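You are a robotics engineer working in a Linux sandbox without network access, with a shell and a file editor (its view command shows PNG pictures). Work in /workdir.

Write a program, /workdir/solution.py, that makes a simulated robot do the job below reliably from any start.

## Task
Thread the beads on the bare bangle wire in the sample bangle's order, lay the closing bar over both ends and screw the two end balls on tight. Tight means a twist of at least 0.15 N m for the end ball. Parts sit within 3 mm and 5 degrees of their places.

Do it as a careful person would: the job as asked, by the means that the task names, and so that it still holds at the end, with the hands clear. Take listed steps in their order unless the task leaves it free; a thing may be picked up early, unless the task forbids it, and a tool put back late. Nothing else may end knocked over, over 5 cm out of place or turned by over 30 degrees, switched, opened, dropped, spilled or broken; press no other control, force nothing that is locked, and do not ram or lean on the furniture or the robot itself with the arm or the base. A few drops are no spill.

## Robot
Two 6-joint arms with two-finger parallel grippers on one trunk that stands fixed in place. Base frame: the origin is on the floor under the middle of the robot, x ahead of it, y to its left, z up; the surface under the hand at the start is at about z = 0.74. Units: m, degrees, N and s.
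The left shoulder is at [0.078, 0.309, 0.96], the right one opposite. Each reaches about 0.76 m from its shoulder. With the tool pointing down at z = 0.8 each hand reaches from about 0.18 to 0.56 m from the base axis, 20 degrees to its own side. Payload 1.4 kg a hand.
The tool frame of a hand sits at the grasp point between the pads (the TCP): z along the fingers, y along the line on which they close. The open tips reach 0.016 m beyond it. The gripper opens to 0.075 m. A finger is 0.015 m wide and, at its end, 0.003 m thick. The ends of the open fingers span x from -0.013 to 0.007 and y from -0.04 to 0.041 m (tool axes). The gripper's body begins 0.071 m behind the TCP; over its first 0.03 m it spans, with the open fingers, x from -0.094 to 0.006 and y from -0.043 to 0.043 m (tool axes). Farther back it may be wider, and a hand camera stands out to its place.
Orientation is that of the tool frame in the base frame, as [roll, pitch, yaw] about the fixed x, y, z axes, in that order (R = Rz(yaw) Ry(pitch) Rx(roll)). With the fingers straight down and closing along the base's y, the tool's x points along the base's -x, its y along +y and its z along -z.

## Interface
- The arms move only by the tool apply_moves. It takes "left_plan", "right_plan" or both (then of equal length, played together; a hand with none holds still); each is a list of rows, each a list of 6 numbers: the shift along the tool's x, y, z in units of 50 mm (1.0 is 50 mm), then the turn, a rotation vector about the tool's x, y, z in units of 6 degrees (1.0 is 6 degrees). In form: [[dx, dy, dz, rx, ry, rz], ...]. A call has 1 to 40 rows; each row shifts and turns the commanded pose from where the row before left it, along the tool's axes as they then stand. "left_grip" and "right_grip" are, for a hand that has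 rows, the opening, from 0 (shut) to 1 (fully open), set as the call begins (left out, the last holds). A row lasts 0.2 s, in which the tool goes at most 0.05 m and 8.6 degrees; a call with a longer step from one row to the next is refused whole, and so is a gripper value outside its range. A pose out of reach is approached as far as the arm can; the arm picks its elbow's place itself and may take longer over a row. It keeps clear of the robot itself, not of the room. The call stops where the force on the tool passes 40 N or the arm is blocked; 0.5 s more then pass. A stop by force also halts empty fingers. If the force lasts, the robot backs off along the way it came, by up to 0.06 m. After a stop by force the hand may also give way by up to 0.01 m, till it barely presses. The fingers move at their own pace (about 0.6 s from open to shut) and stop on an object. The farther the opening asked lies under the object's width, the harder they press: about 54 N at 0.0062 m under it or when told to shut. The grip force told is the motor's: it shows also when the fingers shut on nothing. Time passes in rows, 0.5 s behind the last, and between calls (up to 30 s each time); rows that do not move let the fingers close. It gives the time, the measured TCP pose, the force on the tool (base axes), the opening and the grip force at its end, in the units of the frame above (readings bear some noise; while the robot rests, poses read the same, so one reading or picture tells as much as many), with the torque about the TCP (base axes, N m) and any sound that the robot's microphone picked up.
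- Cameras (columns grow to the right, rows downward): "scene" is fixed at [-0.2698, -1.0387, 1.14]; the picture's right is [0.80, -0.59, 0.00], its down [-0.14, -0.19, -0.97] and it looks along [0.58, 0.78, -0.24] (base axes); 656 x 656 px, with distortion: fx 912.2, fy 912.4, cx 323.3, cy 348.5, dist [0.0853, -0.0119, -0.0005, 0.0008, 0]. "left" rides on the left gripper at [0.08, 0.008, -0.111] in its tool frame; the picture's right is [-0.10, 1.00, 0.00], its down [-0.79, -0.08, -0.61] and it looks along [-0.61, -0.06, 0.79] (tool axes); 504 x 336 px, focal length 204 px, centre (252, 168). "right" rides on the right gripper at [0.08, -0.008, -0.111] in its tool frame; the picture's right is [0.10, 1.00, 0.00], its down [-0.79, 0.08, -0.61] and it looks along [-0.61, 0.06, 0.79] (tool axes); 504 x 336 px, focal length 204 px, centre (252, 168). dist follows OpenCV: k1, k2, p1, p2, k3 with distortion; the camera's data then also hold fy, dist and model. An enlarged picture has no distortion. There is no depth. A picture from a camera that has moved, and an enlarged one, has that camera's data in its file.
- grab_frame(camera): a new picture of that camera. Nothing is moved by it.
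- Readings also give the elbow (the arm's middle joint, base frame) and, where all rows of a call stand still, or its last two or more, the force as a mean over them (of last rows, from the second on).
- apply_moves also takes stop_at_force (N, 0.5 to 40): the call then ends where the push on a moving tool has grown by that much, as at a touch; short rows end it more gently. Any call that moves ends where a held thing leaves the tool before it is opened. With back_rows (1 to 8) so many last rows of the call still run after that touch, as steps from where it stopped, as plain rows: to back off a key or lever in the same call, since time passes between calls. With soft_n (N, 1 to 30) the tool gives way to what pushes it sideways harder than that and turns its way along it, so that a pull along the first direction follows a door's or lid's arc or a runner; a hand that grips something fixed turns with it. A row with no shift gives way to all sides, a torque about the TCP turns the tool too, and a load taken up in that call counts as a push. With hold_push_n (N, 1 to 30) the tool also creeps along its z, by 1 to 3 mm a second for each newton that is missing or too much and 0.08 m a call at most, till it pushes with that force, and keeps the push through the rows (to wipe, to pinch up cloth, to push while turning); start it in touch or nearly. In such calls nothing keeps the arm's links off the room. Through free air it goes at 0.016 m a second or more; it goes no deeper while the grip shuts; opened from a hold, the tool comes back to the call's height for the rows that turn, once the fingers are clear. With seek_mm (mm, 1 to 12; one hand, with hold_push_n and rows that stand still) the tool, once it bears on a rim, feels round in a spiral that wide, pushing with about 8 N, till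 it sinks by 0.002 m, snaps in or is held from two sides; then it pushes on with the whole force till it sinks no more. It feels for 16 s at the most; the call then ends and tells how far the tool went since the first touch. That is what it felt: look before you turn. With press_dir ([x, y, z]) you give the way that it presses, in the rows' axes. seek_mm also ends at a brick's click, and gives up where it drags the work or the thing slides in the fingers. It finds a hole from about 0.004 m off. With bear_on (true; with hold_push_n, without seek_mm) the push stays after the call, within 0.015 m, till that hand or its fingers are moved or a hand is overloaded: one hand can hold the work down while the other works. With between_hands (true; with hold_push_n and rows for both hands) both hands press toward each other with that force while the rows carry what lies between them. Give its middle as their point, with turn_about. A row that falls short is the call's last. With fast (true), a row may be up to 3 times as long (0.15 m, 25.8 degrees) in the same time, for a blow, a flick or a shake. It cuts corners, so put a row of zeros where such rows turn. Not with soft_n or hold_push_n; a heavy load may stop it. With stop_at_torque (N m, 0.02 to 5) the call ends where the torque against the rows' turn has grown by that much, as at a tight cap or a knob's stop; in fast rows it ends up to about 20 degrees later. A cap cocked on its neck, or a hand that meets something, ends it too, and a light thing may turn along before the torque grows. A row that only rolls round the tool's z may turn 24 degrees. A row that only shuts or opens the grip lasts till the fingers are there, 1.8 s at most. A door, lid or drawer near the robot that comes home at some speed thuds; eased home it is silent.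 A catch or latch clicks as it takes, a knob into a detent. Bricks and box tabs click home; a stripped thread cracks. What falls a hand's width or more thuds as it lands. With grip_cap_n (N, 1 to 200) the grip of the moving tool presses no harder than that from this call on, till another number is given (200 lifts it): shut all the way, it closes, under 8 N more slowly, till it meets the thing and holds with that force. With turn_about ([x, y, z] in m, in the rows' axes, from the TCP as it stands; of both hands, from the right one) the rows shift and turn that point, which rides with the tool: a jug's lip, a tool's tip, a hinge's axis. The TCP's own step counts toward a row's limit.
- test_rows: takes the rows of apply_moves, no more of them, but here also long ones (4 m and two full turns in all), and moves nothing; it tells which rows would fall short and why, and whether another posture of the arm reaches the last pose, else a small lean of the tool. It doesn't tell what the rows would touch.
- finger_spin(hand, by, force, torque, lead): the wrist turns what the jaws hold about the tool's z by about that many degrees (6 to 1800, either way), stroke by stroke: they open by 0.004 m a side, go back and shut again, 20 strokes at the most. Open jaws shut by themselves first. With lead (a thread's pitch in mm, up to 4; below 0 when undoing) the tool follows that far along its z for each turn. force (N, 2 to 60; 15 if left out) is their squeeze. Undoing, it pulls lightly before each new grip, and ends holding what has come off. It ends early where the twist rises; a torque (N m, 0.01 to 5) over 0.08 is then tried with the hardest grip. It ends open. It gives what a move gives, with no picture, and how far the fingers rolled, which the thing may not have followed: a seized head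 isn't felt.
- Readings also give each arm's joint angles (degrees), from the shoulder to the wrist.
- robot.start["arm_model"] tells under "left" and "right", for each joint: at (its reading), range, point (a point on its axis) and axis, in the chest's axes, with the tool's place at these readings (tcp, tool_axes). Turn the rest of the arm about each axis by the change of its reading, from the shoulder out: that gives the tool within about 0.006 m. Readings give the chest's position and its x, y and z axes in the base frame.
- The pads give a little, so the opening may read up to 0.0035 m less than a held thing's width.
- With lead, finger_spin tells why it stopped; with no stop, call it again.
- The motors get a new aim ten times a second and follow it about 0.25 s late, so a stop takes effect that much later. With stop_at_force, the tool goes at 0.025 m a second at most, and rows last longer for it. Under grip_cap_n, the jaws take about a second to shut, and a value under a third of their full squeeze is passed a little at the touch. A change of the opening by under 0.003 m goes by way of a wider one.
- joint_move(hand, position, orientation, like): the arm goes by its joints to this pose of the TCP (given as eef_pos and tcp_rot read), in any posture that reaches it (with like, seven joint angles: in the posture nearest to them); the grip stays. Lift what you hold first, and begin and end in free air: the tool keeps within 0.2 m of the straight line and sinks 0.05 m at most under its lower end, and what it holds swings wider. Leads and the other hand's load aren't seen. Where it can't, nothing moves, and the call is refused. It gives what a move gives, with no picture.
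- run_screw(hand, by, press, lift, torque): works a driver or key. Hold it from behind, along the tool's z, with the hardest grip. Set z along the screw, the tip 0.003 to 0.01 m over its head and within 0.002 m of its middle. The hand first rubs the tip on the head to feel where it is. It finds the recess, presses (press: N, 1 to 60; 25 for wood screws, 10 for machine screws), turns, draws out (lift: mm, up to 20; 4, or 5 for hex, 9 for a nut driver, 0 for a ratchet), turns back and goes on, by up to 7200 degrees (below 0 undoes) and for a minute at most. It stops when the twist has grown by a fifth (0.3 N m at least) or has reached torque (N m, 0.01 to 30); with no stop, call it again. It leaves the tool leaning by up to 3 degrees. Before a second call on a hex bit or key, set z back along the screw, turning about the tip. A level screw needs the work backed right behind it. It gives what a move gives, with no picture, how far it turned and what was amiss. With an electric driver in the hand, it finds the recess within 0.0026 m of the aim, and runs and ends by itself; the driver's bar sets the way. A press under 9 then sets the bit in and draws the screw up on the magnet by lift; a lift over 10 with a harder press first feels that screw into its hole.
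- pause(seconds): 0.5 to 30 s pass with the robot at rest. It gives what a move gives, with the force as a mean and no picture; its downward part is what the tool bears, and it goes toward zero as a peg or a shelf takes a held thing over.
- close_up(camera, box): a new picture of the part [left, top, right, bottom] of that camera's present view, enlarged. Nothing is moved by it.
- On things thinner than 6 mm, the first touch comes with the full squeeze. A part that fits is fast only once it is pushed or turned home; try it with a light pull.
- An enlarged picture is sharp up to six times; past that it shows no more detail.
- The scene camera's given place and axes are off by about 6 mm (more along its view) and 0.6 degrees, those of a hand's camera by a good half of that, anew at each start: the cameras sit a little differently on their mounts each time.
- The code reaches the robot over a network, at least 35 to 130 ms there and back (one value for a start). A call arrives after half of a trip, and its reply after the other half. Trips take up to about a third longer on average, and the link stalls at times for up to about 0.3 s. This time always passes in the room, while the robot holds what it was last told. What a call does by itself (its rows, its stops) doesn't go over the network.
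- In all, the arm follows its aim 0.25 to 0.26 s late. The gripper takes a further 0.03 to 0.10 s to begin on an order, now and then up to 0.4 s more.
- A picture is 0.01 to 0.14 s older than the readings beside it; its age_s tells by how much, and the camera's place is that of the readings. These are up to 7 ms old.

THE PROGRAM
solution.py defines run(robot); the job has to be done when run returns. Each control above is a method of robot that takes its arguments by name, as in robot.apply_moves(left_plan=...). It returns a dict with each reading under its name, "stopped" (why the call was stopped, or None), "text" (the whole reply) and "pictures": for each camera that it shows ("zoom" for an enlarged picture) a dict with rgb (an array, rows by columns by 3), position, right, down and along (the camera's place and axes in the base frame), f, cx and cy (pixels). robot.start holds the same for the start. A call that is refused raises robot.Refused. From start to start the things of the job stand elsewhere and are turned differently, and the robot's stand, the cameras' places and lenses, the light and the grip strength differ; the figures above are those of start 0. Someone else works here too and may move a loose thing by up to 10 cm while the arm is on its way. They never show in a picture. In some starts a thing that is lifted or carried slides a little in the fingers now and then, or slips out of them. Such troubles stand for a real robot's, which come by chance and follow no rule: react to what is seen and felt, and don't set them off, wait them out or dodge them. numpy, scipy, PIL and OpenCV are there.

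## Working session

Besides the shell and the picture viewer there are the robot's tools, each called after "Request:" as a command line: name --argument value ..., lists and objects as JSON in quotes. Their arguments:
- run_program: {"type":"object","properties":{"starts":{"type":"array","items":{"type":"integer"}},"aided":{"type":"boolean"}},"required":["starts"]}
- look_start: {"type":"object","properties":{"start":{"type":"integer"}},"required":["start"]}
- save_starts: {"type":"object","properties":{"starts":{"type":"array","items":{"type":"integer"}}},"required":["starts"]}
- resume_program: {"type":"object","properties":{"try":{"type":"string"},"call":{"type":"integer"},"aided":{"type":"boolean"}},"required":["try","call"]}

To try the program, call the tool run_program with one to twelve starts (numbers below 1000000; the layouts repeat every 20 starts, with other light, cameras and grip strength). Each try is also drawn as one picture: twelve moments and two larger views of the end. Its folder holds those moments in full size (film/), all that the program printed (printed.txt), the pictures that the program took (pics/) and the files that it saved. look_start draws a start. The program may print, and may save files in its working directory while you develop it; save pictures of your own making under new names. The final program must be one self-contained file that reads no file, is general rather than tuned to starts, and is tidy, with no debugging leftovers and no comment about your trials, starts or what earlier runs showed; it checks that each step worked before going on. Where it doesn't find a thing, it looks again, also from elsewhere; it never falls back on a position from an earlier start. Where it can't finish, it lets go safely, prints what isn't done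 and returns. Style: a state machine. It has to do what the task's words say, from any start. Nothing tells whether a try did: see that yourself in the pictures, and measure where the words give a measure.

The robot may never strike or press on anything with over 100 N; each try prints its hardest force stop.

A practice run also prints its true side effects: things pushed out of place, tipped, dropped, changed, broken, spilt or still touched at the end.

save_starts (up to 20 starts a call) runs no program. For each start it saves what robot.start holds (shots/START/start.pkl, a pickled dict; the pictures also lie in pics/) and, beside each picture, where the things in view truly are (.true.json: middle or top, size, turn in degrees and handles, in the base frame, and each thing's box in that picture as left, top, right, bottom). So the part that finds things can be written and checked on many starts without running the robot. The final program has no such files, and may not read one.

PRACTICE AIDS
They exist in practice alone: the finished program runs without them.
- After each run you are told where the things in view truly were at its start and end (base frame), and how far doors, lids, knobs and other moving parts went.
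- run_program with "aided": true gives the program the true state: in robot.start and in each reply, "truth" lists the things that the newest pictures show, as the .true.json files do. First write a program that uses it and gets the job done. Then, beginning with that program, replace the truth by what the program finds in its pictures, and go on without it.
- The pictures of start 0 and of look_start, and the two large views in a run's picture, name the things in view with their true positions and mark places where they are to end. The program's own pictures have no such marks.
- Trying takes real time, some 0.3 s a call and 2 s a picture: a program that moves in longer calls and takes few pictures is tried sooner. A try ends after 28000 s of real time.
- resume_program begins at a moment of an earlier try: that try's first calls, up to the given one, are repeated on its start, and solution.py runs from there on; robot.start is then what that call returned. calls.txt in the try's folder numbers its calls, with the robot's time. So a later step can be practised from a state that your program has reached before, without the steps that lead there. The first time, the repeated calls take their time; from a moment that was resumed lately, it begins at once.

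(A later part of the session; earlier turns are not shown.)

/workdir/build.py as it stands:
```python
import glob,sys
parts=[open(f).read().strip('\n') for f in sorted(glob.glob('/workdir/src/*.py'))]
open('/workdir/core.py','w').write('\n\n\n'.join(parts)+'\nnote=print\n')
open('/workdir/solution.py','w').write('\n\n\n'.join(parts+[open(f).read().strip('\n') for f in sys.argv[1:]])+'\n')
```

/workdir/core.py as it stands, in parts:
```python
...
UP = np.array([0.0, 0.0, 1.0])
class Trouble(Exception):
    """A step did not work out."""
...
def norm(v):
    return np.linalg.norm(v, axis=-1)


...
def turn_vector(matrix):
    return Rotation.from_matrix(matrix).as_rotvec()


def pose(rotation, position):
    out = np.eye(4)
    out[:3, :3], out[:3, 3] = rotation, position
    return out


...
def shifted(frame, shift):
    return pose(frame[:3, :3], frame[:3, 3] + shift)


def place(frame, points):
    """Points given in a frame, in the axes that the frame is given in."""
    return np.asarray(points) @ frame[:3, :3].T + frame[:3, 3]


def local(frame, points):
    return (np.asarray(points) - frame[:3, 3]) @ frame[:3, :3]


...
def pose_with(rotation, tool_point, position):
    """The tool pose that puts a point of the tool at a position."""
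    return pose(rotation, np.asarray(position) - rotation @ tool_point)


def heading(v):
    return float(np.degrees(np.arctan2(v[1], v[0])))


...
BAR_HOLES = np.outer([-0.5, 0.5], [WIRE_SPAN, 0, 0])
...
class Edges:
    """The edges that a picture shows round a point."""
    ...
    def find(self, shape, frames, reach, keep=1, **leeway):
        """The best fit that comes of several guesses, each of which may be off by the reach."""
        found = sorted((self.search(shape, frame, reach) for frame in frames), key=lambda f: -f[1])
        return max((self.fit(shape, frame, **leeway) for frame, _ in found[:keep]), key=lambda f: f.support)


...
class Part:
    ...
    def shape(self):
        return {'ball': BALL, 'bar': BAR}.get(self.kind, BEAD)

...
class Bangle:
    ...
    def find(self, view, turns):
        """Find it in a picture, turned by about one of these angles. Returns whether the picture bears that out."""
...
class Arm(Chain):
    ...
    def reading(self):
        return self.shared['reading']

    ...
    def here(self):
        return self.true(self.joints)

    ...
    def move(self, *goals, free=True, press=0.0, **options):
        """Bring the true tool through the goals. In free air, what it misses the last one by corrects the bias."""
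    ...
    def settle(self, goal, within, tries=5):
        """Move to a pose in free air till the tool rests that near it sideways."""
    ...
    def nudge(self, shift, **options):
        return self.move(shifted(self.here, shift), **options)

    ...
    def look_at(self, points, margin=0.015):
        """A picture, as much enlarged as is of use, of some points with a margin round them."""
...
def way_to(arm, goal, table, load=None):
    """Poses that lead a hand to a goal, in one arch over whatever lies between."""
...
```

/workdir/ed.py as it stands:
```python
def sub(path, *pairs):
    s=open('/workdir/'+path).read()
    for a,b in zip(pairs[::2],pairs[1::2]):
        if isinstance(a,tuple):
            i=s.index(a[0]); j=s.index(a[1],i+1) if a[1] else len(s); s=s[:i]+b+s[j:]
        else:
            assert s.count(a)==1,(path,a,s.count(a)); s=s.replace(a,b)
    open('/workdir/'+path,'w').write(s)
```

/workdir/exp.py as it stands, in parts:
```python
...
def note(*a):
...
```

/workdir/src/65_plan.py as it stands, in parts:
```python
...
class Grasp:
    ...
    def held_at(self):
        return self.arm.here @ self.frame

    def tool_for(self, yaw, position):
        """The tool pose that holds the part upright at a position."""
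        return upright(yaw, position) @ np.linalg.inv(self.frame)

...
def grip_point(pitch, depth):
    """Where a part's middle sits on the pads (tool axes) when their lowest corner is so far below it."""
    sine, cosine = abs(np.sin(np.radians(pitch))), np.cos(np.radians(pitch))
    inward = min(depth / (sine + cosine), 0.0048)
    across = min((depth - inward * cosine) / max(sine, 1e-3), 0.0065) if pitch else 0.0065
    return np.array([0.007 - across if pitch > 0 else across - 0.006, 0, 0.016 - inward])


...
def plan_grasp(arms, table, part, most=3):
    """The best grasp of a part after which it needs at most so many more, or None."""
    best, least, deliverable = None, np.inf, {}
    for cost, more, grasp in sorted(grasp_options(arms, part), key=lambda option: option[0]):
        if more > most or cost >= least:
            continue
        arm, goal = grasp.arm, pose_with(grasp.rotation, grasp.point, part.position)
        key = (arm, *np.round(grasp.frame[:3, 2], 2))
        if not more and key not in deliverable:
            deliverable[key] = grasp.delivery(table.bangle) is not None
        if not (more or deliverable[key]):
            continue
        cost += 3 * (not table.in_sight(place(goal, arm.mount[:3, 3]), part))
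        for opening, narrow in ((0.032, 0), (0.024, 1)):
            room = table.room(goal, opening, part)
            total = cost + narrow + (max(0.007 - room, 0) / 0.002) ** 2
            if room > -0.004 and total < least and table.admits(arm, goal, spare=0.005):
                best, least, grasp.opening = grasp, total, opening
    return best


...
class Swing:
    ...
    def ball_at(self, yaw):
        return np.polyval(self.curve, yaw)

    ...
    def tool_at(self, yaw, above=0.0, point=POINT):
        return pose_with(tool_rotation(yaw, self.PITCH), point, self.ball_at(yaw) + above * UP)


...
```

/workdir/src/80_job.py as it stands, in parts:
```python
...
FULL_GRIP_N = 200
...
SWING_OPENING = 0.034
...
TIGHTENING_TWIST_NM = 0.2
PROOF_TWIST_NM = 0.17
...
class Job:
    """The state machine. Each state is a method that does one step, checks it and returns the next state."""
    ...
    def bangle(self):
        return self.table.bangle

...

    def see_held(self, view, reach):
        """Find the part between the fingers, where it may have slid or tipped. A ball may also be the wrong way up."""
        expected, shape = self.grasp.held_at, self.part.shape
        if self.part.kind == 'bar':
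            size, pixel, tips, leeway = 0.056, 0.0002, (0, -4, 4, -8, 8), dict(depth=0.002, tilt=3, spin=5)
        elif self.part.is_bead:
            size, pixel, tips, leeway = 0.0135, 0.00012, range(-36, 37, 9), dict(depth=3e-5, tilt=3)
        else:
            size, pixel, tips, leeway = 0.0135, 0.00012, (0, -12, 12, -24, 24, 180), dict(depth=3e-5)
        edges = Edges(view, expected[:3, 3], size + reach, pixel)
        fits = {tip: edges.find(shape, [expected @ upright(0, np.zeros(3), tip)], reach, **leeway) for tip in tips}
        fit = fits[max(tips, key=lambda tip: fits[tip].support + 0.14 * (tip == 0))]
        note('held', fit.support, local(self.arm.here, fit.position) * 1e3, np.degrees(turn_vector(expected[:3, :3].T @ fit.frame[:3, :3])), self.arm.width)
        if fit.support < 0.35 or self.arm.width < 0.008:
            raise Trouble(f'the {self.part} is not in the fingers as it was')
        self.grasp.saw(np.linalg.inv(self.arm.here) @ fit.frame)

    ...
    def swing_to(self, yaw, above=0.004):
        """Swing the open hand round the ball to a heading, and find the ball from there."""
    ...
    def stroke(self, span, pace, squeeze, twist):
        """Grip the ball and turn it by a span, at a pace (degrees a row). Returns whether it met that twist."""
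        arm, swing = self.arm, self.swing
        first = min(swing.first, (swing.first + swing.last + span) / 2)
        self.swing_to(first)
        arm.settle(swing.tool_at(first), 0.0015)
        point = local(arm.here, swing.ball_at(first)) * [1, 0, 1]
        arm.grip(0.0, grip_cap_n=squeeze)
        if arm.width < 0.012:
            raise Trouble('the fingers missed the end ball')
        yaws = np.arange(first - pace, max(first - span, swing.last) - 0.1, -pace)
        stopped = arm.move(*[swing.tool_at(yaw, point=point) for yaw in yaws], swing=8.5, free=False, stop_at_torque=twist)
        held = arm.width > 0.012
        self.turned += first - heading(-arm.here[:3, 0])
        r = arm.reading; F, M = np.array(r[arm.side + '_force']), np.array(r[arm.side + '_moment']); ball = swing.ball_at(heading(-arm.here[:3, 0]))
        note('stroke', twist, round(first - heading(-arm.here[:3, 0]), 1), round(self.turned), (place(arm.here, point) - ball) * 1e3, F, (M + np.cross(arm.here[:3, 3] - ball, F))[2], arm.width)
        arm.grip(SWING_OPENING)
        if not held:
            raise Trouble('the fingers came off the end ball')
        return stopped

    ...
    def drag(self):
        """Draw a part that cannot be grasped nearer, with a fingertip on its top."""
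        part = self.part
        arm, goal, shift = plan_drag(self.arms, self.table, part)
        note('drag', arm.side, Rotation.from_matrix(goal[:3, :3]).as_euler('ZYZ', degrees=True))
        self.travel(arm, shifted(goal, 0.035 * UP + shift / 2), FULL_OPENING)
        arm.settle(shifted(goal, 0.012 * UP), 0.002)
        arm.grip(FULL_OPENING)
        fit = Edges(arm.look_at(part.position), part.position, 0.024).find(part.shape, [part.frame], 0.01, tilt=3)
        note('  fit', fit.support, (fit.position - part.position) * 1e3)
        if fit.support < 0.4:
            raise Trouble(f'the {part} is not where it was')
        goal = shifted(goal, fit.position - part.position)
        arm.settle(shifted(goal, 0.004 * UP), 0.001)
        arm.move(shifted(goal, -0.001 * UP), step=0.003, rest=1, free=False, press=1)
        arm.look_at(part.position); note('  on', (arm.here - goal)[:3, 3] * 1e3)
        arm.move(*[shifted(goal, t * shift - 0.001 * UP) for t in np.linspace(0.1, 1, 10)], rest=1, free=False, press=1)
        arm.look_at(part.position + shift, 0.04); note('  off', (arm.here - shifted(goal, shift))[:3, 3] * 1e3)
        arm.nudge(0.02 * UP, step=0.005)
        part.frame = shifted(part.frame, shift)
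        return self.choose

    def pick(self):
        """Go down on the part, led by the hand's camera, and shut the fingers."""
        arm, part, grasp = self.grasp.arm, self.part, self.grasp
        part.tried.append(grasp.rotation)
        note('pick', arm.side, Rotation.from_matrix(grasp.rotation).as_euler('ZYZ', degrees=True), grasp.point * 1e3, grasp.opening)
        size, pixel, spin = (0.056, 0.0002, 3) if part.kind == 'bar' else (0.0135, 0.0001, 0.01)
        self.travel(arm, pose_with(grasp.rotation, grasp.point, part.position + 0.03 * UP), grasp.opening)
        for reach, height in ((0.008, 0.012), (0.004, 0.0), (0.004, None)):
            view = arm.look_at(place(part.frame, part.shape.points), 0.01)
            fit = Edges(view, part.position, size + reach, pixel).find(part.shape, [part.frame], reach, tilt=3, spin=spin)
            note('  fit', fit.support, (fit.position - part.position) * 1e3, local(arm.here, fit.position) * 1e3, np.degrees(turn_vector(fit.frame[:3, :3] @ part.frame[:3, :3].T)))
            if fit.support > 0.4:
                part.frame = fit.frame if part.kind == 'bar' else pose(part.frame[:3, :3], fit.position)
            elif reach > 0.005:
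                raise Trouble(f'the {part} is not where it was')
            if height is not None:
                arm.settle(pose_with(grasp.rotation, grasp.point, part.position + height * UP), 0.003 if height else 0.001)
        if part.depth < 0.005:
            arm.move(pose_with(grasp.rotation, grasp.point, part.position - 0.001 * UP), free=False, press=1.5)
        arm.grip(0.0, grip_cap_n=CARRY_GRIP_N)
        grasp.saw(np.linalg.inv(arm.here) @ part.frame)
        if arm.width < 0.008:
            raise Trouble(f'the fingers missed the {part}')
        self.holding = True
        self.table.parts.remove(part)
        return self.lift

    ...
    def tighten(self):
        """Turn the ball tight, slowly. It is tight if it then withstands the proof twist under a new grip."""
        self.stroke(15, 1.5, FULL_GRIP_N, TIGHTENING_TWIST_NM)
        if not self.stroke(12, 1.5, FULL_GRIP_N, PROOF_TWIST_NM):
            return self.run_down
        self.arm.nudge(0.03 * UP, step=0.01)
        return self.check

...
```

```bash
cd /workdir && python3 - <<'E'
from ed import sub
sub('src/80_job.py',
'''    def see_held(self, view, reach):''',
'''    def see_lying(self, reach):
        """Find the part on the table from close by. Returns whether it is within reach of where it was."""
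        part = self.part
        size, pixel, spin = (0.056, 0.0002, 3) if part.kind == 'bar' else (0.0135, 0.0001, 0.01)
        view = self.arm.look_at(place(part.frame, part.shape.points), 0.01)
        fit = Edges(view, part.position, size + reach, pixel).find(part.shape, [part.frame], reach, tilt=3, spin=spin)
        note('  fit', fit.support, (fit.position - part.position) * 1e3, local(self.arm.here, fit.position) * 1e3, np.degrees(turn_vector(fit.frame[:3, :3] @ part.frame[:3, :3].T)))
        if fit.support > 0.4:
            part.frame = fit.frame if part.kind == 'bar' else pose(part.frame[:3, :3], fit.position)
        return fit.support > 0.4

    def see_held(self, view, reach):''',
("        fit = Edges(arm.look_at(part.position), part.position, 0.024)","        arm.settle(shifted(goal, 0.004 * UP), 0.001)"),
'''        expected = part.position
        if not self.see_lying(0.011):
            raise Trouble(f'the {part} is not where it was')
        goal = shifted(goal, part.position - expected)
''',
("        size, pixel, spin = (0.056, 0.0002, 3) if part.kind == 'bar' else (0.0135, 0.0001, 0.01)\n        self.travel(","        if part.depth < 0.005:"),
'''        self.travel(arm, grasp.tool_over(0.03), grasp.opening)
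        if not self.see_lying(0.011):
            raise Trouble(f'the {part} is not where it was')
        for height, within in ((0.012, 0.003), (0.0, 0.001), (0.0, 0.001)):
            arm.settle(grasp.tool_over(height), within)
            self.see_lying(0.004)
            if norm((local(arm.here, part.position) - grasp.point)[::2]) < (0.004 if part.kind == 'bar' else 0.0027):
                break
        else:
            raise Trouble(f'the fingers do not get round the {part}')
''',
'arm.move(pose_with(grasp.rotation, grasp.point, part.position - 0.001 * UP), free=False, press=1.5)','arm.move(grasp.tool_over(-0.001), free=False, press=1.5)',
'arm.settle(swing.tool_at(first), 0.0015)','arm.settle(swing.tool_at(first), 0.0015, tries=9)',
'''        self.stroke(15, 1.5, FULL_GRIP_N, TIGHTENING_TWIST_NM)
        if not self.stroke(12, 1.5, FULL_GRIP_N, PROOF_TWIST_NM):
            return self.run_down
''','''        self.stroke(19.5, 1.5, FULL_GRIP_N, TIGHTENING_TWIST_NM)
        if not self.stroke(7.5, 1.5, FULL_GRIP_N, PROOF_TWIST_NM):
            raise Trouble('the end ball is not tight yet')
''')
sub('src/65_plan.py',
'''    def tool_for(self, yaw, position):''','''    def tool_over(self, height):
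        """The tool pose so high over the one that takes the part where it lies."""
        return pose_with(self.rotation, self.point, self.part.position + height * UP)

    def tool_for(self, yaw, position):''',
'arm, goal = grasp.arm, pose_with(grasp.rotation, grasp.point, part.position)','arm, goal = grasp.arm, grasp.tool_over(0.0)',
'max(sine, 1e-3), 0.0065) if pitch else 0.0065','max(sine, 1e-3), 0.005) if pitch else 0.0065')
E
cat > twist.py <<'E'
def things(job):
    t = job.arm.reading.get('truth')
    if not t: return []
    t = t['things'] if isinstance(t, dict) and 'things' in t else t
    if isinstance(t, dict): t = [x for v in t.values() for x in (v['things'] if isinstance(v, dict) else v)]
    return t
_tighten = Job.tighten
def tighten(self):
    nxt = _tighten(self)
    arm, swing = self.arm, self.swing
    first = (swing.first + swing.last) / 2 + 4
    for grip in (0, 1):
        self.swing_to(first)
        arm.settle(swing.tool_at(first), 0.0012, tries=9)
        point = local(arm.here, swing.ball_at(first)) * [1, 0, 1]
        if grip: arm.grip(0.0, grip_cap_n=200)
        for d in (1.5, 3, 4, 5, 6, 7, 8):
            arm.move(swing.tool_at(first - d, point=point), free=False, rest=3)
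            r = arm.reading; F, M = np.array(r[arm.side + '_force']), np.array(r[arm.side + '_moment']); ball = swing.ball_at(first)
            T = things(self)
            b = [x['yaw'] for x in T if x['name'] == 'end ball' and norm(x['centre'] - ball) < .02]
            w = [x['yaw'] for x in T if 'bare bangle' in x['name']]
            note('TWIST', grip, d, round(first - heading(-arm.here[:3, 0]), 1), (M + np.cross(arm.here[:3, 3] - ball, F))[2], F, b[:1], w[:1])
        arm.grip(SWING_OPENING)
    arm.nudge(0.03 * UP, step=0.01)
    return nxt
Job.tighten = tighten
_finish = Job.finish
def finish(self):
    for x in things(self):
        if 'centre' in x and norm((x['centre'] - self.bangle.middle)[:2]) < .06: note('FINAL', {k: v for k, v in x.items() if k not in ('size', 'box')})
    return _finish(self)
Job.finish = finish
E
cat > drop.py <<'E'
DROPS = {3, 9, 12, 14}
_travel = Job.travel
def travel(self, arm, goal, opening=None):
    if self.holding and self.bangle.count in DROPS and sys._getframe(1).f_code.co_name == 'line_up':
        DROPS.discard(self.bangle.count)
        ends = BAR_HOLES if self.part.kind == 'bar' else np.zeros((1, 3))
        way = way_to(arm, goal, self.table, np.c_[place(self.grasp.frame, ends), np.full(len(ends), 0.01)])
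        k = int(np.random.default_rng(int(arm.reading['clock'] * 10)).uniform(0, 0.9) * len(way))
        if k: arm.move(*way[:k])
        note('DROP', self.part, self.grasp.held_at[:3, 3] * 1e3)
        arm.grip(0.026); arm.grip(0.0)
        raise Trouble('the held thing left the tool')
    return _travel(self, arm, goal, opening)
Job.travel = travel
E
python3 build.py dev.py exp.py twist.py drop.py && python3 -c "import solution" && rm -f trace.txt
```

```text
(no output)
```

Request:
run_program --starts '[400,403,404,410,412,416,417,418,419,427]' --aided true

```text
start 400: the program ran to its end; ended at 945 s after 731 calls; force stops 0; side effects: wb beadl1 on the floor; picture: runs/031_start400/film.png
truly, at the start (base frame, m): teal bead middle [0.436, -0.423, 0.746], turned 170.0 degrees; white bead middle [0.319, -0.256, 0.746], turned -151.0 degrees; pink bead middle [0.463, 0.197, 0.753], turned -137.0 degrees; yellow bead middle [0.604, -0.072, 0.746], turned -130.0 degrees; white bead middle [0.708, -0.31, 0.746], turned 76.0 degrees; purple bead middle [0.375, 0.134, 0.746], turned 119.0 degrees; teal bead middle [0.554, -0.345, 0.753], turned 118.0 degrees; white bead middle [0.403, -0.029, 0.746], turned 104.0 degrees; pink bead middle [0.337, 0.032, 0.746], turned -112.0 degrees; yellow bead middle [0.42, 0.022, 0.746], turned 65.0 degrees; white bead middle [0.619, -0.274, 0.746], turned -125.0 degrees; purple bead middle [0.485, 0.316, 0.746], turned 163.0 degrees; closing bar middle [0.607, 0.388, 0.758], turned -56.0 degrees; end ball middle [0.397, -0.084, 0.747], turned -155.0 degrees; end ball middle [0.35, -0.089, 0.747], turned -29.0 degrees; red bead middle [0.451, -0.171, 0.753], turned -90.0 degrees
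truly, at the end (base frame, m): teal bead middle [0.498, -0.07, 0.789], turned 176.0 degrees; pink bead middle [0.498, -0.015, 0.811], turned -108.0 degrees; yellow bead middle [0.498, -0.086, 0.824], turned -176.0 degrees; white bead middle [0.498, -0.014, 0.837], turned -165.0 degrees; purple bead middle [0.375, 0.134, 0.746], turned 119.0 degrees; teal bead middle [0.498, -0.03, 0.789], turned 163.0 degrees; white bead middle [0.498, -0.021, 0.799], turned 84.0 degrees; pink bead middle [0.498, -0.085, 0.811], turned 177.0 degrees; yellow bead middle [0.498, -0.014, 0.824], turned 51.0 degrees; white bead middle [0.498, -0.079, 0.799], turned -166.0 degrees; purple bead middle [0.485, 0.316, 0.746], turned 163.0 degrees; closing bar middle [0.607, 0.388, 0.758], turned -56.0 degrees; end ball middle [0.397, -0.084, 0.747], turned -155.0 degrees; end ball middle [0.35, -0.089, 0.747], turned -29.0 degrees; bare bangle wire middle [0.498, -0.05, 0.821], turned -90.0 degrees; bangle vice middle [0.498, -0.05, 0.76], turned -90.0 degrees
line_up: the held thing left the tool
inspect: the white bead is not where it was
lift: the white bead is not in the fingers as it was
lift: the white bead is not in the fingers as it was
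lift: the white bead is not in the fingers as it was
lift: the white bead is not in the fingers as it was
line_up: the held thing left the tool
inspect: the white bead is not where it was
choose: no white bead is in sight
choose: no white bead is in sight
choose: no white bead is in sight
choose: no white bead is in sight
choose: no white bead is in sight
choose: no white bead is in sight
choose: no white bead is in sight
choose: no white bead is in sight

start 403: the program ran to its end; ended at 1764 s after 1202 calls; force stops 0; side effects: none; picture: runs/031_start403/film.png
truly, at the start (base frame, m): teal bead middle [0.566, -0.222, 0.753], turned -134.0 degrees; white bead middle [0.55, -0.026, 0.748], turned -3.0 degrees; pink bead middle [0.624, 0.532, 0.746], turned -139.0 degrees; yellow bead middle [0.656, 0.073, 0.746], turned 148.0 degrees; white bead middle [0.368, -0.022, 0.746], turned -83.0 degrees; purple bead middle [0.365, -0.064, 0.746], turned -26.0 degrees; teal bead middle [0.323, -0.113, 0.746], turned -31.0 degrees; white bead middle [0.514, 0.133, 0.753], turned -151.0 degrees; pink bead middle [0.383, 0.022, 0.746], turned 89.0 degrees; yellow bead middle [0.385, 0.307, 0.746], turned 96.0 degrees; white bead middle [0.445, -0.123, 0.753], turned 28.0 degrees; purple bead middle [0.613, 0.301, 0.753], turned -157.0 degrees; closing bar middle [0.488, 0.434, 0.758], turned -85.0 degrees; end ball middle [0.284, 0.125, 0.747], turned -132.0 degrees; end ball middle [0.56, -0.117, 0.754], turned -136.0 degrees; bare bangle wire middle [0.498, 0.05, 0.821], turned -90.0 degrees
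truly, at the end (base frame, m): teal bead middle [0.494, 0.031, 0.789], turned -179.0 degrees; white bead middle [0.493, 0.022, 0.799], turned -95.0 degrees; pink bead middle [0.501, 0.086, 0.811], turned -151.0 degrees; yellow bead middle [0.492, 0.015, 0.824], turned 155.0 degrees; white bead middle [0.501, 0.087, 0.836], turned -110.0 degrees; purple bead middle [0.492, 0.015, 0.848], turned -5.0 degrees; teal bead middle [0.499, 0.071, 0.789], turned 21.0 degrees; white bead middle [0.5, 0.08, 0.799], turned -59.0 degrees; pink bead middle [0.492, 0.016, 0.811], turned 17.0 degrees; yellow bead middle [0.501, 0.087, 0.824], turned 109.0 degrees; white bead middle [0.492, 0.016, 0.836], turned -109.0 degrees; purple bead middle [0.501, 0.086, 0.848], turned -142.0 degrees; closing bar middle [0.497, 0.05, 0.857], turned 83.0 degrees; end ball middle [0.501, 0.087, 0.87], turned -166.0 degrees; end ball middle [0.492, 0.015, 0.87], turned -143.0 degrees; small parts board middle [0.488, 0.434, 0.748], turned -85.0 degrees
line_up: the held thing left the tool
inspect: the white bead is not where it was
line_up: the held thing left the tool
line_up: the white bead is not in the fingers as it was
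check: the white bead is not on the bangle
line_up: the held thing left the tool
inspect_bar: the closing bar is not where it was
choose: no closing bar is in sight
inspect_bar: the closing bar is not where it was
choose: no closing bar is in sight
inspect: the end ball is not where it was
line_up: the held thing left the tool
Done: the beads match the sample, the bar is on and both end balls are tight

start 404: the program ran to its end; ended at 861 s after 564 calls; force stops 0; side effects: none; picture: runs/031_start404/film.png
truly, at the start (base frame, m): teal bead middle [0.369, 0.212, 0.746], turned -84.0 degrees; white bead middle [0.3, -0.166, 0.746], turned -93.0 degrees; pink bead middle [0.704, 0.399, 0.746], turned 106.0 degrees; yellow bead middle [0.65, -0.141, 0.746], turned 10.0 degrees; white bead middle [0.469, -0.039, 0.753], turned -131.0 degrees; purple bead middle [0.648, 0.485, 0.746], turned -6.0 degrees; teal bead middle [0.358, -0.187, 0.746], turned 13.0 degrees; white bead middle [0.692, 0.169, 0.746], turned 165.0 degrees; pink bead middle [0.451, 0.461, 0.746], turned -175.0 degrees; yellow bead middle [0.518, 0.177, 0.746], turned 49.0 degrees; white bead middle [0.399, 0.075, 0.746], turned -75.0 degrees; purple bead middle [0.304, 0.224, 0.746], turned 64.0 degrees; closing bar middle [0.541, 0.534, 0.758], turned -94.0 degrees; end ball middle [0.46, 0.279, 0.754], turned -127.0 degrees; end ball middle [0.418, 0.13, 0.747], turned -74.0 degrees; red bead middle [0.434, -0.027, 0.753], turned -86.0 degrees
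truly, at the end (base frame, m): teal bead middle [0.498, 0.12, 0.789], turned -24.0 degrees; white bead middle [0.498, 0.07, 0.799], turned -126.0 degrees; pink bead middle [0.498, 0.065, 0.811], turned 74.0 degrees; yellow bead middle [0.499, 0.064, 0.824], turned -12.0 degrees; white bead middle [0.498, 0.064, 0.836], turned 138.0 degrees; purple bead middle [0.498, 0.136, 0.848], turned -2.0 degrees; teal bead middle [0.498, 0.08, 0.789], turned -11.0 degrees; white bead middle [0.498, 0.13, 0.799], turned -164.0 degrees; pink bead middle [0.498, 0.135, 0.811], turned -178.0 degrees; yellow bead middle [0.498, 0.136, 0.824], turned 140.0 degrees; white bead middle [0.498, 0.136, 0.836], turned -22.0 degrees; purple bead middle [0.498, 0.064, 0.848], turned 94.0 degrees; closing bar middle [0.499, 0.299, 0.749], turned 173.0 degrees; end ball middle [0.442, 0.28, 0.754], turned -127.0 degrees; end ball middle [0.418, 0.13, 0.747], turned -74.0 degrees; blue bead middle [0.504, 0.338, 0.753], turned -85.0 degrees
pick: the teal bead is not where it was
inspect: the teal bead is not where it was
line_up: the held thing left the tool
line_up: the held thing left the tool
line_up: the held thing left the tool
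drag: the closing bar is out of reach
drag: the closing bar is out of reach
drag: the closing bar is out of reach
drag: the closing bar is out of reach
drag: the closing bar is out of reach
drag: the closing bar is out of reach
pick: the closing bar is not where it was
drag: the closing bar is out of reach
drag: the closing bar is out of reach

start 410: the program ran to its end; ended at 1385 s after 1037 calls; force stops 0; side effects: none; picture: runs/031_start410/film.png
truly, at the start (base frame, m): teal bead middle [0.49, -0.086, 0.753], turned -47.0 degrees; white bead middle [0.501, 0.003, 0.753], turned -146.0 degrees; pink bead middle [0.355, 0.268, 0.746], turned -94.0 degrees; yellow bead middle [0.47, -0.205, 0.753], turned 88.0 degrees; white bead middle [0.254, 0.038, 0.746], turned 8.0 degrees; purple bead middle [0.657, 0.394, 0.746], turned -168.0 degrees; teal bead middle [0.51, -0.245, 0.746], turned -14.0 degrees; white bead middle [0.477, 0.28, 0.753], turned 119.0 degrees; pink bead middle [0.303, 0.274, 0.746], turned 15.0 degrees; yellow bead middle [0.336, 0.141, 0.746], turned -70.0 degrees; white bead middle [0.583, -0.09, 0.753], turned 89.0 degrees; purple bead middle [0.631, 0.226, 0.746], turned 101.0 degrees; closing bar middle [0.544, 0.48, 0.758], turned -129.0 degrees; end ball middle [0.389, 0.171, 0.747], turned -99.0 degrees; end ball middle [0.391, 0.046, 0.747], turned 44.0 degrees; orange bead middle [0.454, -0.127, 0.753], turned -90.0 degrees
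truly, at the end (base frame, m): teal bead middle [0.498, 0.12, 0.789], turned -11.0 degrees; white bead middle [0.498, 0.071, 0.799], turned 149.0 degrees; pink bead middle [0.498, 0.065, 0.811], turned -106.0 degrees; yellow bead middle [0.498, 0.064, 0.824], turned 61.0 degrees; white bead middle [0.498, 0.136, 0.836], turned 104.0 degrees; purple bead middle [0.498, 0.136, 0.848], turned -154.0 degrees; teal bead middle [0.498, 0.08, 0.789], turned -21.0 degrees; white bead middle [0.498, 0.129, 0.799], turned 152.0 degrees; pink bead middle [0.498, 0.135, 0.811], turned 90.0 degrees; yellow bead middle [0.498, 0.136, 0.824], turned -18.0 degrees; white bead middle [0.498, 0.064, 0.836], turned -3.0 degrees; purple bead middle [0.498, 0.064, 0.848], turned 89.0 degrees; closing bar middle [0.51, 0.18, 0.753], turned 142.0 degrees; end ball middle [0.389, 0.171, 0.747], turned -99.0 degrees; end ball middle [0.391, 0.046, 0.747], turned 44.0 degrees; bare bangle wire middle [0.498, 0.1, 0.821], turned -90.0 degrees
line_up: the held thing left the tool
inspect: the white bead is not where it was
line_up: the held thing left the tool
inspect: the white bead is not where it was
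choose: no white bead is in sight
choose: no white bead is in sight
choose: no white bead is in sight
drag: the white bead is not where it was
inspect: the white bead is not where it was
line_up: the held thing left the tool
inspect_bar: the closing bar is not where it was
choose: no closing bar is in sight
survey: the stand is not in sight
choose: no closing bar is in sight
choose: no closing bar is in sight
choose: no closing bar is in sight
choose: no closing bar is in sight
choose: no closing bar is in sight
choose: no closing bar is in sight

start 412: the program ran to its end; ended at 1196 s after 851 calls; force stops 0; side effects: none; picture: runs/031_start412/film.png
truly, at the start (base frame, m): teal bead middle [0.639, -0.208, 0.746], turned 165.0 degrees; white bead middle [0.535, -0.34, 0.746], turned -136.0 degrees; pink bead middle [0.415, -0.05, 0.746], turned 161.0 degrees; yellow bead middle [0.34, -0.218, 0.746], turned -113.0 degrees; white bead middle [0.599, -0.079, 0.753], turned 30.0 degrees; purple bead middle [0.433, 0.436, 0.746], turned 65.0 degrees; teal bead middle [0.579, -0.276, 0.753], turned 145.0 degrees; white bead middle [0.392, 0.088, 0.746], turned 59.0 degrees; pink bead middle [0.335, 0.227, 0.746], turned 47.0 degrees; yellow bead middle [0.566, 0.279, 0.753], turned 92.0 degrees; white bead middle [0.356, 0.038, 0.746], turned -71.0 degrees; purple bead middle [0.669, 0.007, 0.746], turned 138.0 degrees; closing bar middle [0.555, 0.436, 0.758], turned -88.0 degrees; end ball middle [0.283, 0.276, 0.747], turned -2.0 degrees; end ball middle [0.608, -0.164, 0.754], turned 72.0 degrees; orange bead middle [0.482, -0.207, 0.753], turned -94.0 degrees
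truly, at the end (base frame, m): teal bead middle [0.498, -0.02, 0.789], turned 157.0 degrees; white bead middle [0.498, -0.029, 0.799], turned 180.0 degrees; pink bead middle [0.498, -0.035, 0.811], turned -170.0 degrees; yellow bead middle [0.498, -0.036, 0.824], turned -169.0 degrees; white bead middle [0.498, -0.036, 0.836], turned -67.0 degrees; purple bead middle [0.498, 0.036, 0.849], turned 62.0 degrees; teal bead middle [0.498, 0.02, 0.789], turned 176.0 degrees; white bead middle [0.498, 0.029, 0.799], turned 125.0 degrees; pink bead middle [0.498, 0.035, 0.811], turned 101.0 degrees; yellow bead middle [0.498, 0.036, 0.824], turned 113.0 degrees; white bead middle [0.498, 0.036, 0.836], turned -8.0 degrees; purple bead middle [0.498, -0.036, 0.848], turned 144.0 degrees; closing bar middle [0.58, 0.403, 0.75], turned -115.0 degrees; end ball middle [0.283, 0.276, 0.747], turned -2.0 degrees; end ball middle [0.608, -0.164, 0.754], turned 72.0 degrees; bare bangle wire middle [0.498, 0.0, 0.821], turned -90.0 degrees
pick: the teal bead is not where it was
inspect: the teal bead is not where it was
line_up: the held thing left the tool
inspect: the white bead is not where it was
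drag: the white bead is out of reach
inspect: the white bead is not where it was
line_up: the held thing left the tool
line_up: the held thing left the tool
inspect_bar: the closing bar is not where it was
choose: no closing bar is in sight
choose: no closing bar is in sight
choose: no closing bar is in sight
choose: no closing bar is in sight
choose: no closing bar is in sight
choose: no closing bar is in sight
choose: no closing bar is in sight
choose: no closing bar is in sight

start 416: the program ran to its end; ended at 879 s after 585 calls; force stops 0; side effects: none; picture: runs/031_start416/film.png
truly, at the start (base frame, m): teal bead middle [0.354, -0.058, 0.746], turned 9.0 degrees; white bead middle [0.44, -0.255, 0.748], turned 168.0 degrees; pink bead middle [0.32, 0.416, 0.746], turned -76.0 degrees; yellow bead middle [0.632, 0.044, 0.746], turned -128.0 degrees; white bead middle [0.29, -0.088, 0.746], turned -87.0 degrees; purple bead middle [0.549, 0.252, 0.753], turned -145.0 degrees; teal bead middle [0.378, -0.144, 0.746], turned -174.0 degrees; white bead middle [0.64, 0.184, 0.746], turned 1.0 degrees; pink bead middle [0.402, 0.332, 0.748], turned -107.0 degrees; yellow bead middle [0.409, 0.382, 0.746], turned -73.0 degrees; white bead middle [0.541, -0.245, 0.753], turned 131.0 degrees; purple bead middle [0.684, 0.359, 0.746], turned 138.0 degrees; closing bar middle [0.549, 0.474, 0.758], turned -96.0 degrees; end ball middle [0.284, 0.128, 0.747], turned -77.0 degrees; end ball middle [0.633, -0.064, 0.747], turned 111.0 degrees; bare bangle wire middle [0.498, 0.05, 0.821], turned -90.0 degrees
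truly, at the end (base frame, m): teal bead middle [0.498, 0.07, 0.789], turned 77.0 degrees; white bead middle [0.498, 0.086, 0.836], turned 175.0 degrees; pink bead middle [0.498, 0.085, 0.811], turned -98.0 degrees; yellow bead middle [0.498, 0.014, 0.824], turned -110.0 degrees; white bead middle [0.498, 0.014, 0.836], turned -163.0 degrees; purple bead middle [0.498, 0.014, 0.849], turned -177.0 degrees; teal bead middle [0.498, 0.03, 0.789], turned 160.0 degrees; white bead middle [0.498, 0.08, 0.799], turned 24.0 degrees; pink bead middle [0.498, 0.015, 0.811], turned 147.0 degrees; yellow bead middle [0.498, 0.086, 0.824], turned -65.0 degrees; white bead middle [0.498, 0.021, 0.799], turned 126.0 degrees; purple bead middle [0.498, 0.086, 0.848], turned 156.0 degrees; closing bar middle [0.513, 0.37, 0.748], turned -98.0 degrees; end ball middle [0.284, 0.128, 0.747], turned -77.0 degrees; end ball middle [0.633, -0.064, 0.747], turned 111.0 degrees; blue bead middle [0.497, 0.275, 0.753], turned -89.0 degrees
line_up: the held thing left the tool
inspect: the white bead is not where it was
line_up: the held thing left the tool
line_up: the held thing left the tool
drag: the closing bar is out of reach
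drag: the closing bar is out of reach
inspect_bar: the closing bar is not where it was
choose: no closing bar is in sight
drag: the closing bar is not where it was
drag: the closing bar is not where it was
drag: the closing bar is not where it was
drag: the closing bar is not where it was
drag: the closing bar is not where it was

start 417: the program ran to its end; ended at 1657 s after 1056 calls; force stops 0; side effects: none; picture: runs/031_start417/film.png
truly, at the start (base frame, m): teal bead middle [0.558, -0.238, 0.753], turned -120.0 degrees; white bead middle [0.492, -0.4, 0.746], turned 99.0 degrees; pink bead middle [0.67, 0.069, 0.746], turned -15.0 degrees; yellow bead middle [0.38, -0.147, 0.746], turned -175.0 degrees; white bead middle [0.391, -0.013, 0.746], turned 152.0 degrees; purple bead middle [0.429, -0.104, 0.746], turned -5.0 degrees; teal bead middle [0.348, -0.32, 0.746], turned -29.0 degrees; white bead middle [0.69, 0.205, 0.746], turned 106.0 degrees; pink bead middle [0.574, 0.271, 0.748], turned 179.0 degrees; yellow bead middle [0.388, 0.256, 0.746], turned -137.0 degrees; white bead middle [0.463, -0.113, 0.746], turned -68.0 degrees; purple bead middle [0.629, 0.157, 0.753], turned 25.0 degrees; closing bar middle [0.605, 0.35, 0.758], turned -93.0 degrees; end ball middle [0.434, 0.114, 0.747], turned 44.0 degrees; end ball middle [0.689, -0.193, 0.747], turned 90.0 degrees; red bead middle [0.501, -0.171, 0.753], turned -90.0 degrees
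truly, at the end (base frame, m): teal bead middle [0.549, -0.028, 0.789], turned -128.0 degrees; white bead middle [0.547, -0.078, 0.799], turned 56.0 degrees; pink bead middle [0.547, -0.083, 0.811], turned -19.0 degrees; yellow bead middle [0.546, -0.084, 0.824], turned 138.0 degrees; white bead middle [0.549, -0.012, 0.836], turned -159.0 degrees; purple bead middle [0.546, -0.085, 0.848], turned -50.0 degrees; teal bead middle [0.547, -0.068, 0.789], turned -23.0 degrees; white bead middle [0.549, -0.019, 0.799], turned 128.0 degrees; pink bead middle [0.55, -0.013, 0.812], turned 118.0 degrees; yellow bead middle [0.549, -0.012, 0.824], turned -113.0 degrees; white bead middle [0.547, -0.084, 0.836], turned -68.0 degrees; purple bead middle [0.549, -0.013, 0.848], turned 51.0 degrees; closing bar middle [0.547, -0.049, 0.857], turned -92.0 degrees; end ball middle [0.549, -0.012, 0.87], turned 79.0 degrees; end ball middle [0.546, -0.084, 0.87], turned 31.0 degrees; orange bead middle [0.504, -0.277, 0.753], turned -90.0 degrees
line_up: the held thing left the tool
line_up: the held thing left the tool
line_up: the held thing left the tool
line_up: the held thing left the tool
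tighten: the end ball is not tight yet
Done: the beads match the sample, the bar is on and both end balls are tight

start 418: the program ran to its end; ended at 939 s after 643 calls; force stops 0; side effects: none; picture: runs/031_start418/film.png
truly, at the start (base frame, m): teal bead middle [0.584, -0.463, 0.746], turned 97.0 degrees; white bead middle [0.301, -0.238, 0.746], turned 144.0 degrees; pink bead middle [0.335, 0.245, 0.746], turned 5.0 degrees; yellow bead middle [0.702, -0.06, 0.746], turned 91.0 degrees; white bead middle [0.454, -0.402, 0.746], turned -72.0 degrees; purple bead middle [0.522, 0.141, 0.753], turned -4.0 degrees; teal bead middle [0.51, -0.207, 0.753], turned -87.0 degrees; white bead middle [0.464, 0.132, 0.753], turned 19.0 degrees; pink bead middle [0.348, 0.392, 0.746], turned -85.0 degrees; yellow bead middle [0.332, 0.011, 0.746], turned -11.0 degrees; white bead middle [0.317, -0.298, 0.746], turned -123.0 degrees; purple bead middle [0.598, -0.009, 0.746], turned -99.0 degrees; closing bar middle [0.538, 0.392, 0.758], turned -113.0 degrees; end ball middle [0.264, 0.141, 0.747], turned -67.0 degrees; end ball middle [0.521, -0.32, 0.754], turned -136.0 degrees; red bead middle [0.451, -0.185, 0.753], turned -87.0 degrees
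truly, at the end (base frame, m): teal bead middle [0.498, -0.07, 0.789], turned 93.0 degrees; white bead middle [0.498, -0.014, 0.836], turned 109.0 degrees; pink bead middle [0.498, -0.085, 0.811], turned 18.0 degrees; yellow bead middle [0.498, -0.086, 0.824], turned 52.0 degrees; white bead middle [0.498, -0.079, 0.799], turned -110.0 degrees; purple bead middle [0.497, -0.014, 0.849], turned 35.0 degrees; teal bead middle [0.498, -0.03, 0.789], turned -75.0 degrees; white bead middle [0.498, -0.021, 0.799], turned 52.0 degrees; pink bead middle [0.498, -0.015, 0.811], turned -88.0 degrees; yellow bead middle [0.498, -0.014, 0.824], turned -18.0 degrees; white bead middle [0.498, -0.086, 0.837], turned -39.0 degrees; purple bead middle [0.498, -0.086, 0.849], turned -92.0 degrees; closing bar middle [0.494, 0.165, 0.749], turned 168.0 degrees; end ball middle [0.264, 0.141, 0.747], turned -67.0 degrees; end ball middle [0.522, -0.32, 0.754], turned -136.0 degrees; blue bead middle [0.458, 0.215, 0.753], turned -88.0 degrees
line_up: the held thing left the tool
pick: the yellow bead is not where it was
inspect: the yellow bead is not where it was
line_up: the held thing left the tool
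line_up: the held thing left the tool
drag: the closing bar is out of reach
drag: the closing bar is out of reach
drag: the closing bar is out of reach
drag: the closing bar is out of reach
inspect_bar: the closing bar is not where it was
choose: no closing bar is in sight
drag: the closing bar is out of reach
drag: the closing bar is out of reach
drag: the closing bar is out of reach

start 419: the program ran to its end; ended at 1103 s after 782 calls; force stops 0; side effects: none; picture: runs/031_start419/film.png
truly, at the start (base frame, m): teal bead middle [0.322, -0.183, 0.746], turned 128.0 degrees; white bead middle [0.615, -0.286, 0.746], turned -114.0 degrees; pink bead middle [0.374, 0.198, 0.746], turned -36.0 degrees; yellow bead middle [0.659, 0.0, 0.746], turned -115.0 degrees; white bead middle [0.32, -0.251, 0.746], turned -69.0 degrees; purple bead middle [0.371, -0.082, 0.746], turned 62.0 degrees; teal bead middle [0.549, -0.35, 0.753], turned 67.0 degrees; white bead middle [0.602, -0.012, 0.746], turned -87.0 degrees; pink bead middle [0.39, 0.132, 0.746], turned 9.0 degrees; yellow bead middle [0.398, 0.376, 0.746], turned 94.0 degrees; white bead middle [0.554, -0.416, 0.746], turned 64.0 degrees; purple bead middle [0.326, 0.236, 0.746], turned -68.0 degrees; closing bar middle [0.558, 0.377, 0.758], turned -57.0 degrees; end ball middle [0.578, 0.186, 0.754], turned 5.0 degrees; end ball middle [0.653, -0.344, 0.747], turned 16.0 degrees; red bead middle [0.451, -0.171, 0.753], turned -90.0 degrees
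truly, at the end (base frame, m): teal bead middle [0.498, -0.03, 0.789], turned 122.0 degrees; white bead middle [0.498, -0.086, 0.837], turned -105.0 degrees; pink bead middle [0.498, -0.015, 0.811], turned 5.0 degrees; yellow bead middle [0.498, -0.086, 0.824], turned -113.0 degrees; white bead middle [0.498, -0.014, 0.836], turned -91.0 degrees; purple bead middle [0.498, -0.086, 0.849], turned 7.0 degrees; teal bead middle [0.498, -0.07, 0.789], turned 30.0 degrees; white bead middle [0.498, -0.021, 0.799], turned -31.0 degrees; pink bead middle [0.498, -0.085, 0.811], turned 11.0 degrees; yellow bead middle [0.498, -0.014, 0.824], turned 103.0 degrees; white bead middle [0.498, -0.079, 0.799], turned -4.0 degrees; purple bead middle [0.498, -0.014, 0.849], turned -3.0 degrees; closing bar middle [0.541, 0.081, 0.749], turned -81.0 degrees; end ball middle [0.577, 0.186, 0.754], turned 5.0 degrees; end ball middle [0.653, -0.344, 0.747], turned 16.0 degrees; blue bead middle [0.511, 0.177, 0.753], turned -84.0 degrees
line_up: the held thing left the tool
line_up: the held thing left the tool
inspect: the white bead is not where it was
line_up: the held thing left the tool
inspect_bar: the closing bar is not where it was
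choose: no closing bar is in sight
inspect_bar: the closing bar is not where it was
choose: no closing bar is in sight
inspect_bar: the closing bar is not where it was
choose: no closing bar is in sight
inspect_bar: the closing bar is not where it was
choose: no closing bar is in sight
inspect_bar: the closing bar is not where it was

start 427: the program ran to its end; ended at 1638 s after 1007 calls; force stops 0; side effects: none; picture: runs/031_start427/film.png
truly, at the start (base frame, m): teal bead middle [0.308, -0.237, 0.746], turned -103.0 degrees; white bead middle [0.576, -0.255, 0.753], turned -122.0 degrees; pink bead middle [0.415, -0.024, 0.746], turned 133.0 degrees; yellow bead middle [0.69, -0.328, 0.746], turned 57.0 degrees; white bead middle [0.682, 0.015, 0.746], turned 50.0 degrees; purple bead middle [0.352, 0.317, 0.746], turned 39.0 degrees; teal bead middle [0.368, -0.297, 0.746], turned -44.0 degrees; white bead middle [0.714, 0.062, 0.746], turned 110.0 degrees; pink bead middle [0.346, 0.002, 0.746], turned 38.0 degrees; yellow bead middle [0.408, 0.223, 0.746], turned 150.0 degrees; white bead middle [0.496, -0.344, 0.753], turned -109.0 degrees; purple bead middle [0.581, 0.09, 0.753], turned 112.0 degrees; closing bar middle [0.417, 0.389, 0.758], turned -104.0 degrees; end ball middle [0.506, 0.019, 0.748], turned 8.0 degrees; end ball middle [0.592, -0.11, 0.747], turned 78.0 degrees; red bead middle [0.451, -0.171, 0.753], turned -90.0 degrees
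truly, at the end (base frame, m): teal bead middle [0.497, -0.028, 0.789], turned -162.0 degrees; white bead middle [0.494, -0.084, 0.836], turned -97.0 degrees; pink bead middle [0.493, -0.083, 0.811], turned 72.0 degrees; yellow bead middle [0.494, -0.085, 0.824], turned 35.0 degrees; white bead middle [0.498, -0.013, 0.836], turned 24.0 degrees; purple bead middle [0.498, -0.012, 0.848], turned 39.0 degrees; teal bead middle [0.495, -0.068, 0.789], turned -24.0 degrees; white bead middle [0.497, -0.019, 0.799], turned 153.0 degrees; pink bead middle [0.497, -0.013, 0.811], turned 3.0 degrees; yellow bead middle [0.498, -0.012, 0.824], turned 167.0 degrees; white bead middle [0.494, -0.078, 0.799], turned -81.0 degrees; purple bead middle [0.494, -0.085, 0.848], turned 116.0 degrees; closing bar middle [0.497, -0.048, 0.857], turned 87.0 degrees; end ball middle [0.498, -0.012, 0.87], turned 121.0 degrees; end ball middle [0.494, -0.084, 0.87], turned -75.0 degrees; small parts board middle [0.417, 0.389, 0.748], turned -104.0 degrees
line_up: the held thing left the tool
line_up: the held thing left the tool
line_up: the held thing left the tool
tighten: the end ball is not tight yet
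line_up: the held thing left the tool
inspect: the end ball is not where it was
Done: the beads match the sample, the bar is on and both end balls are tight
```

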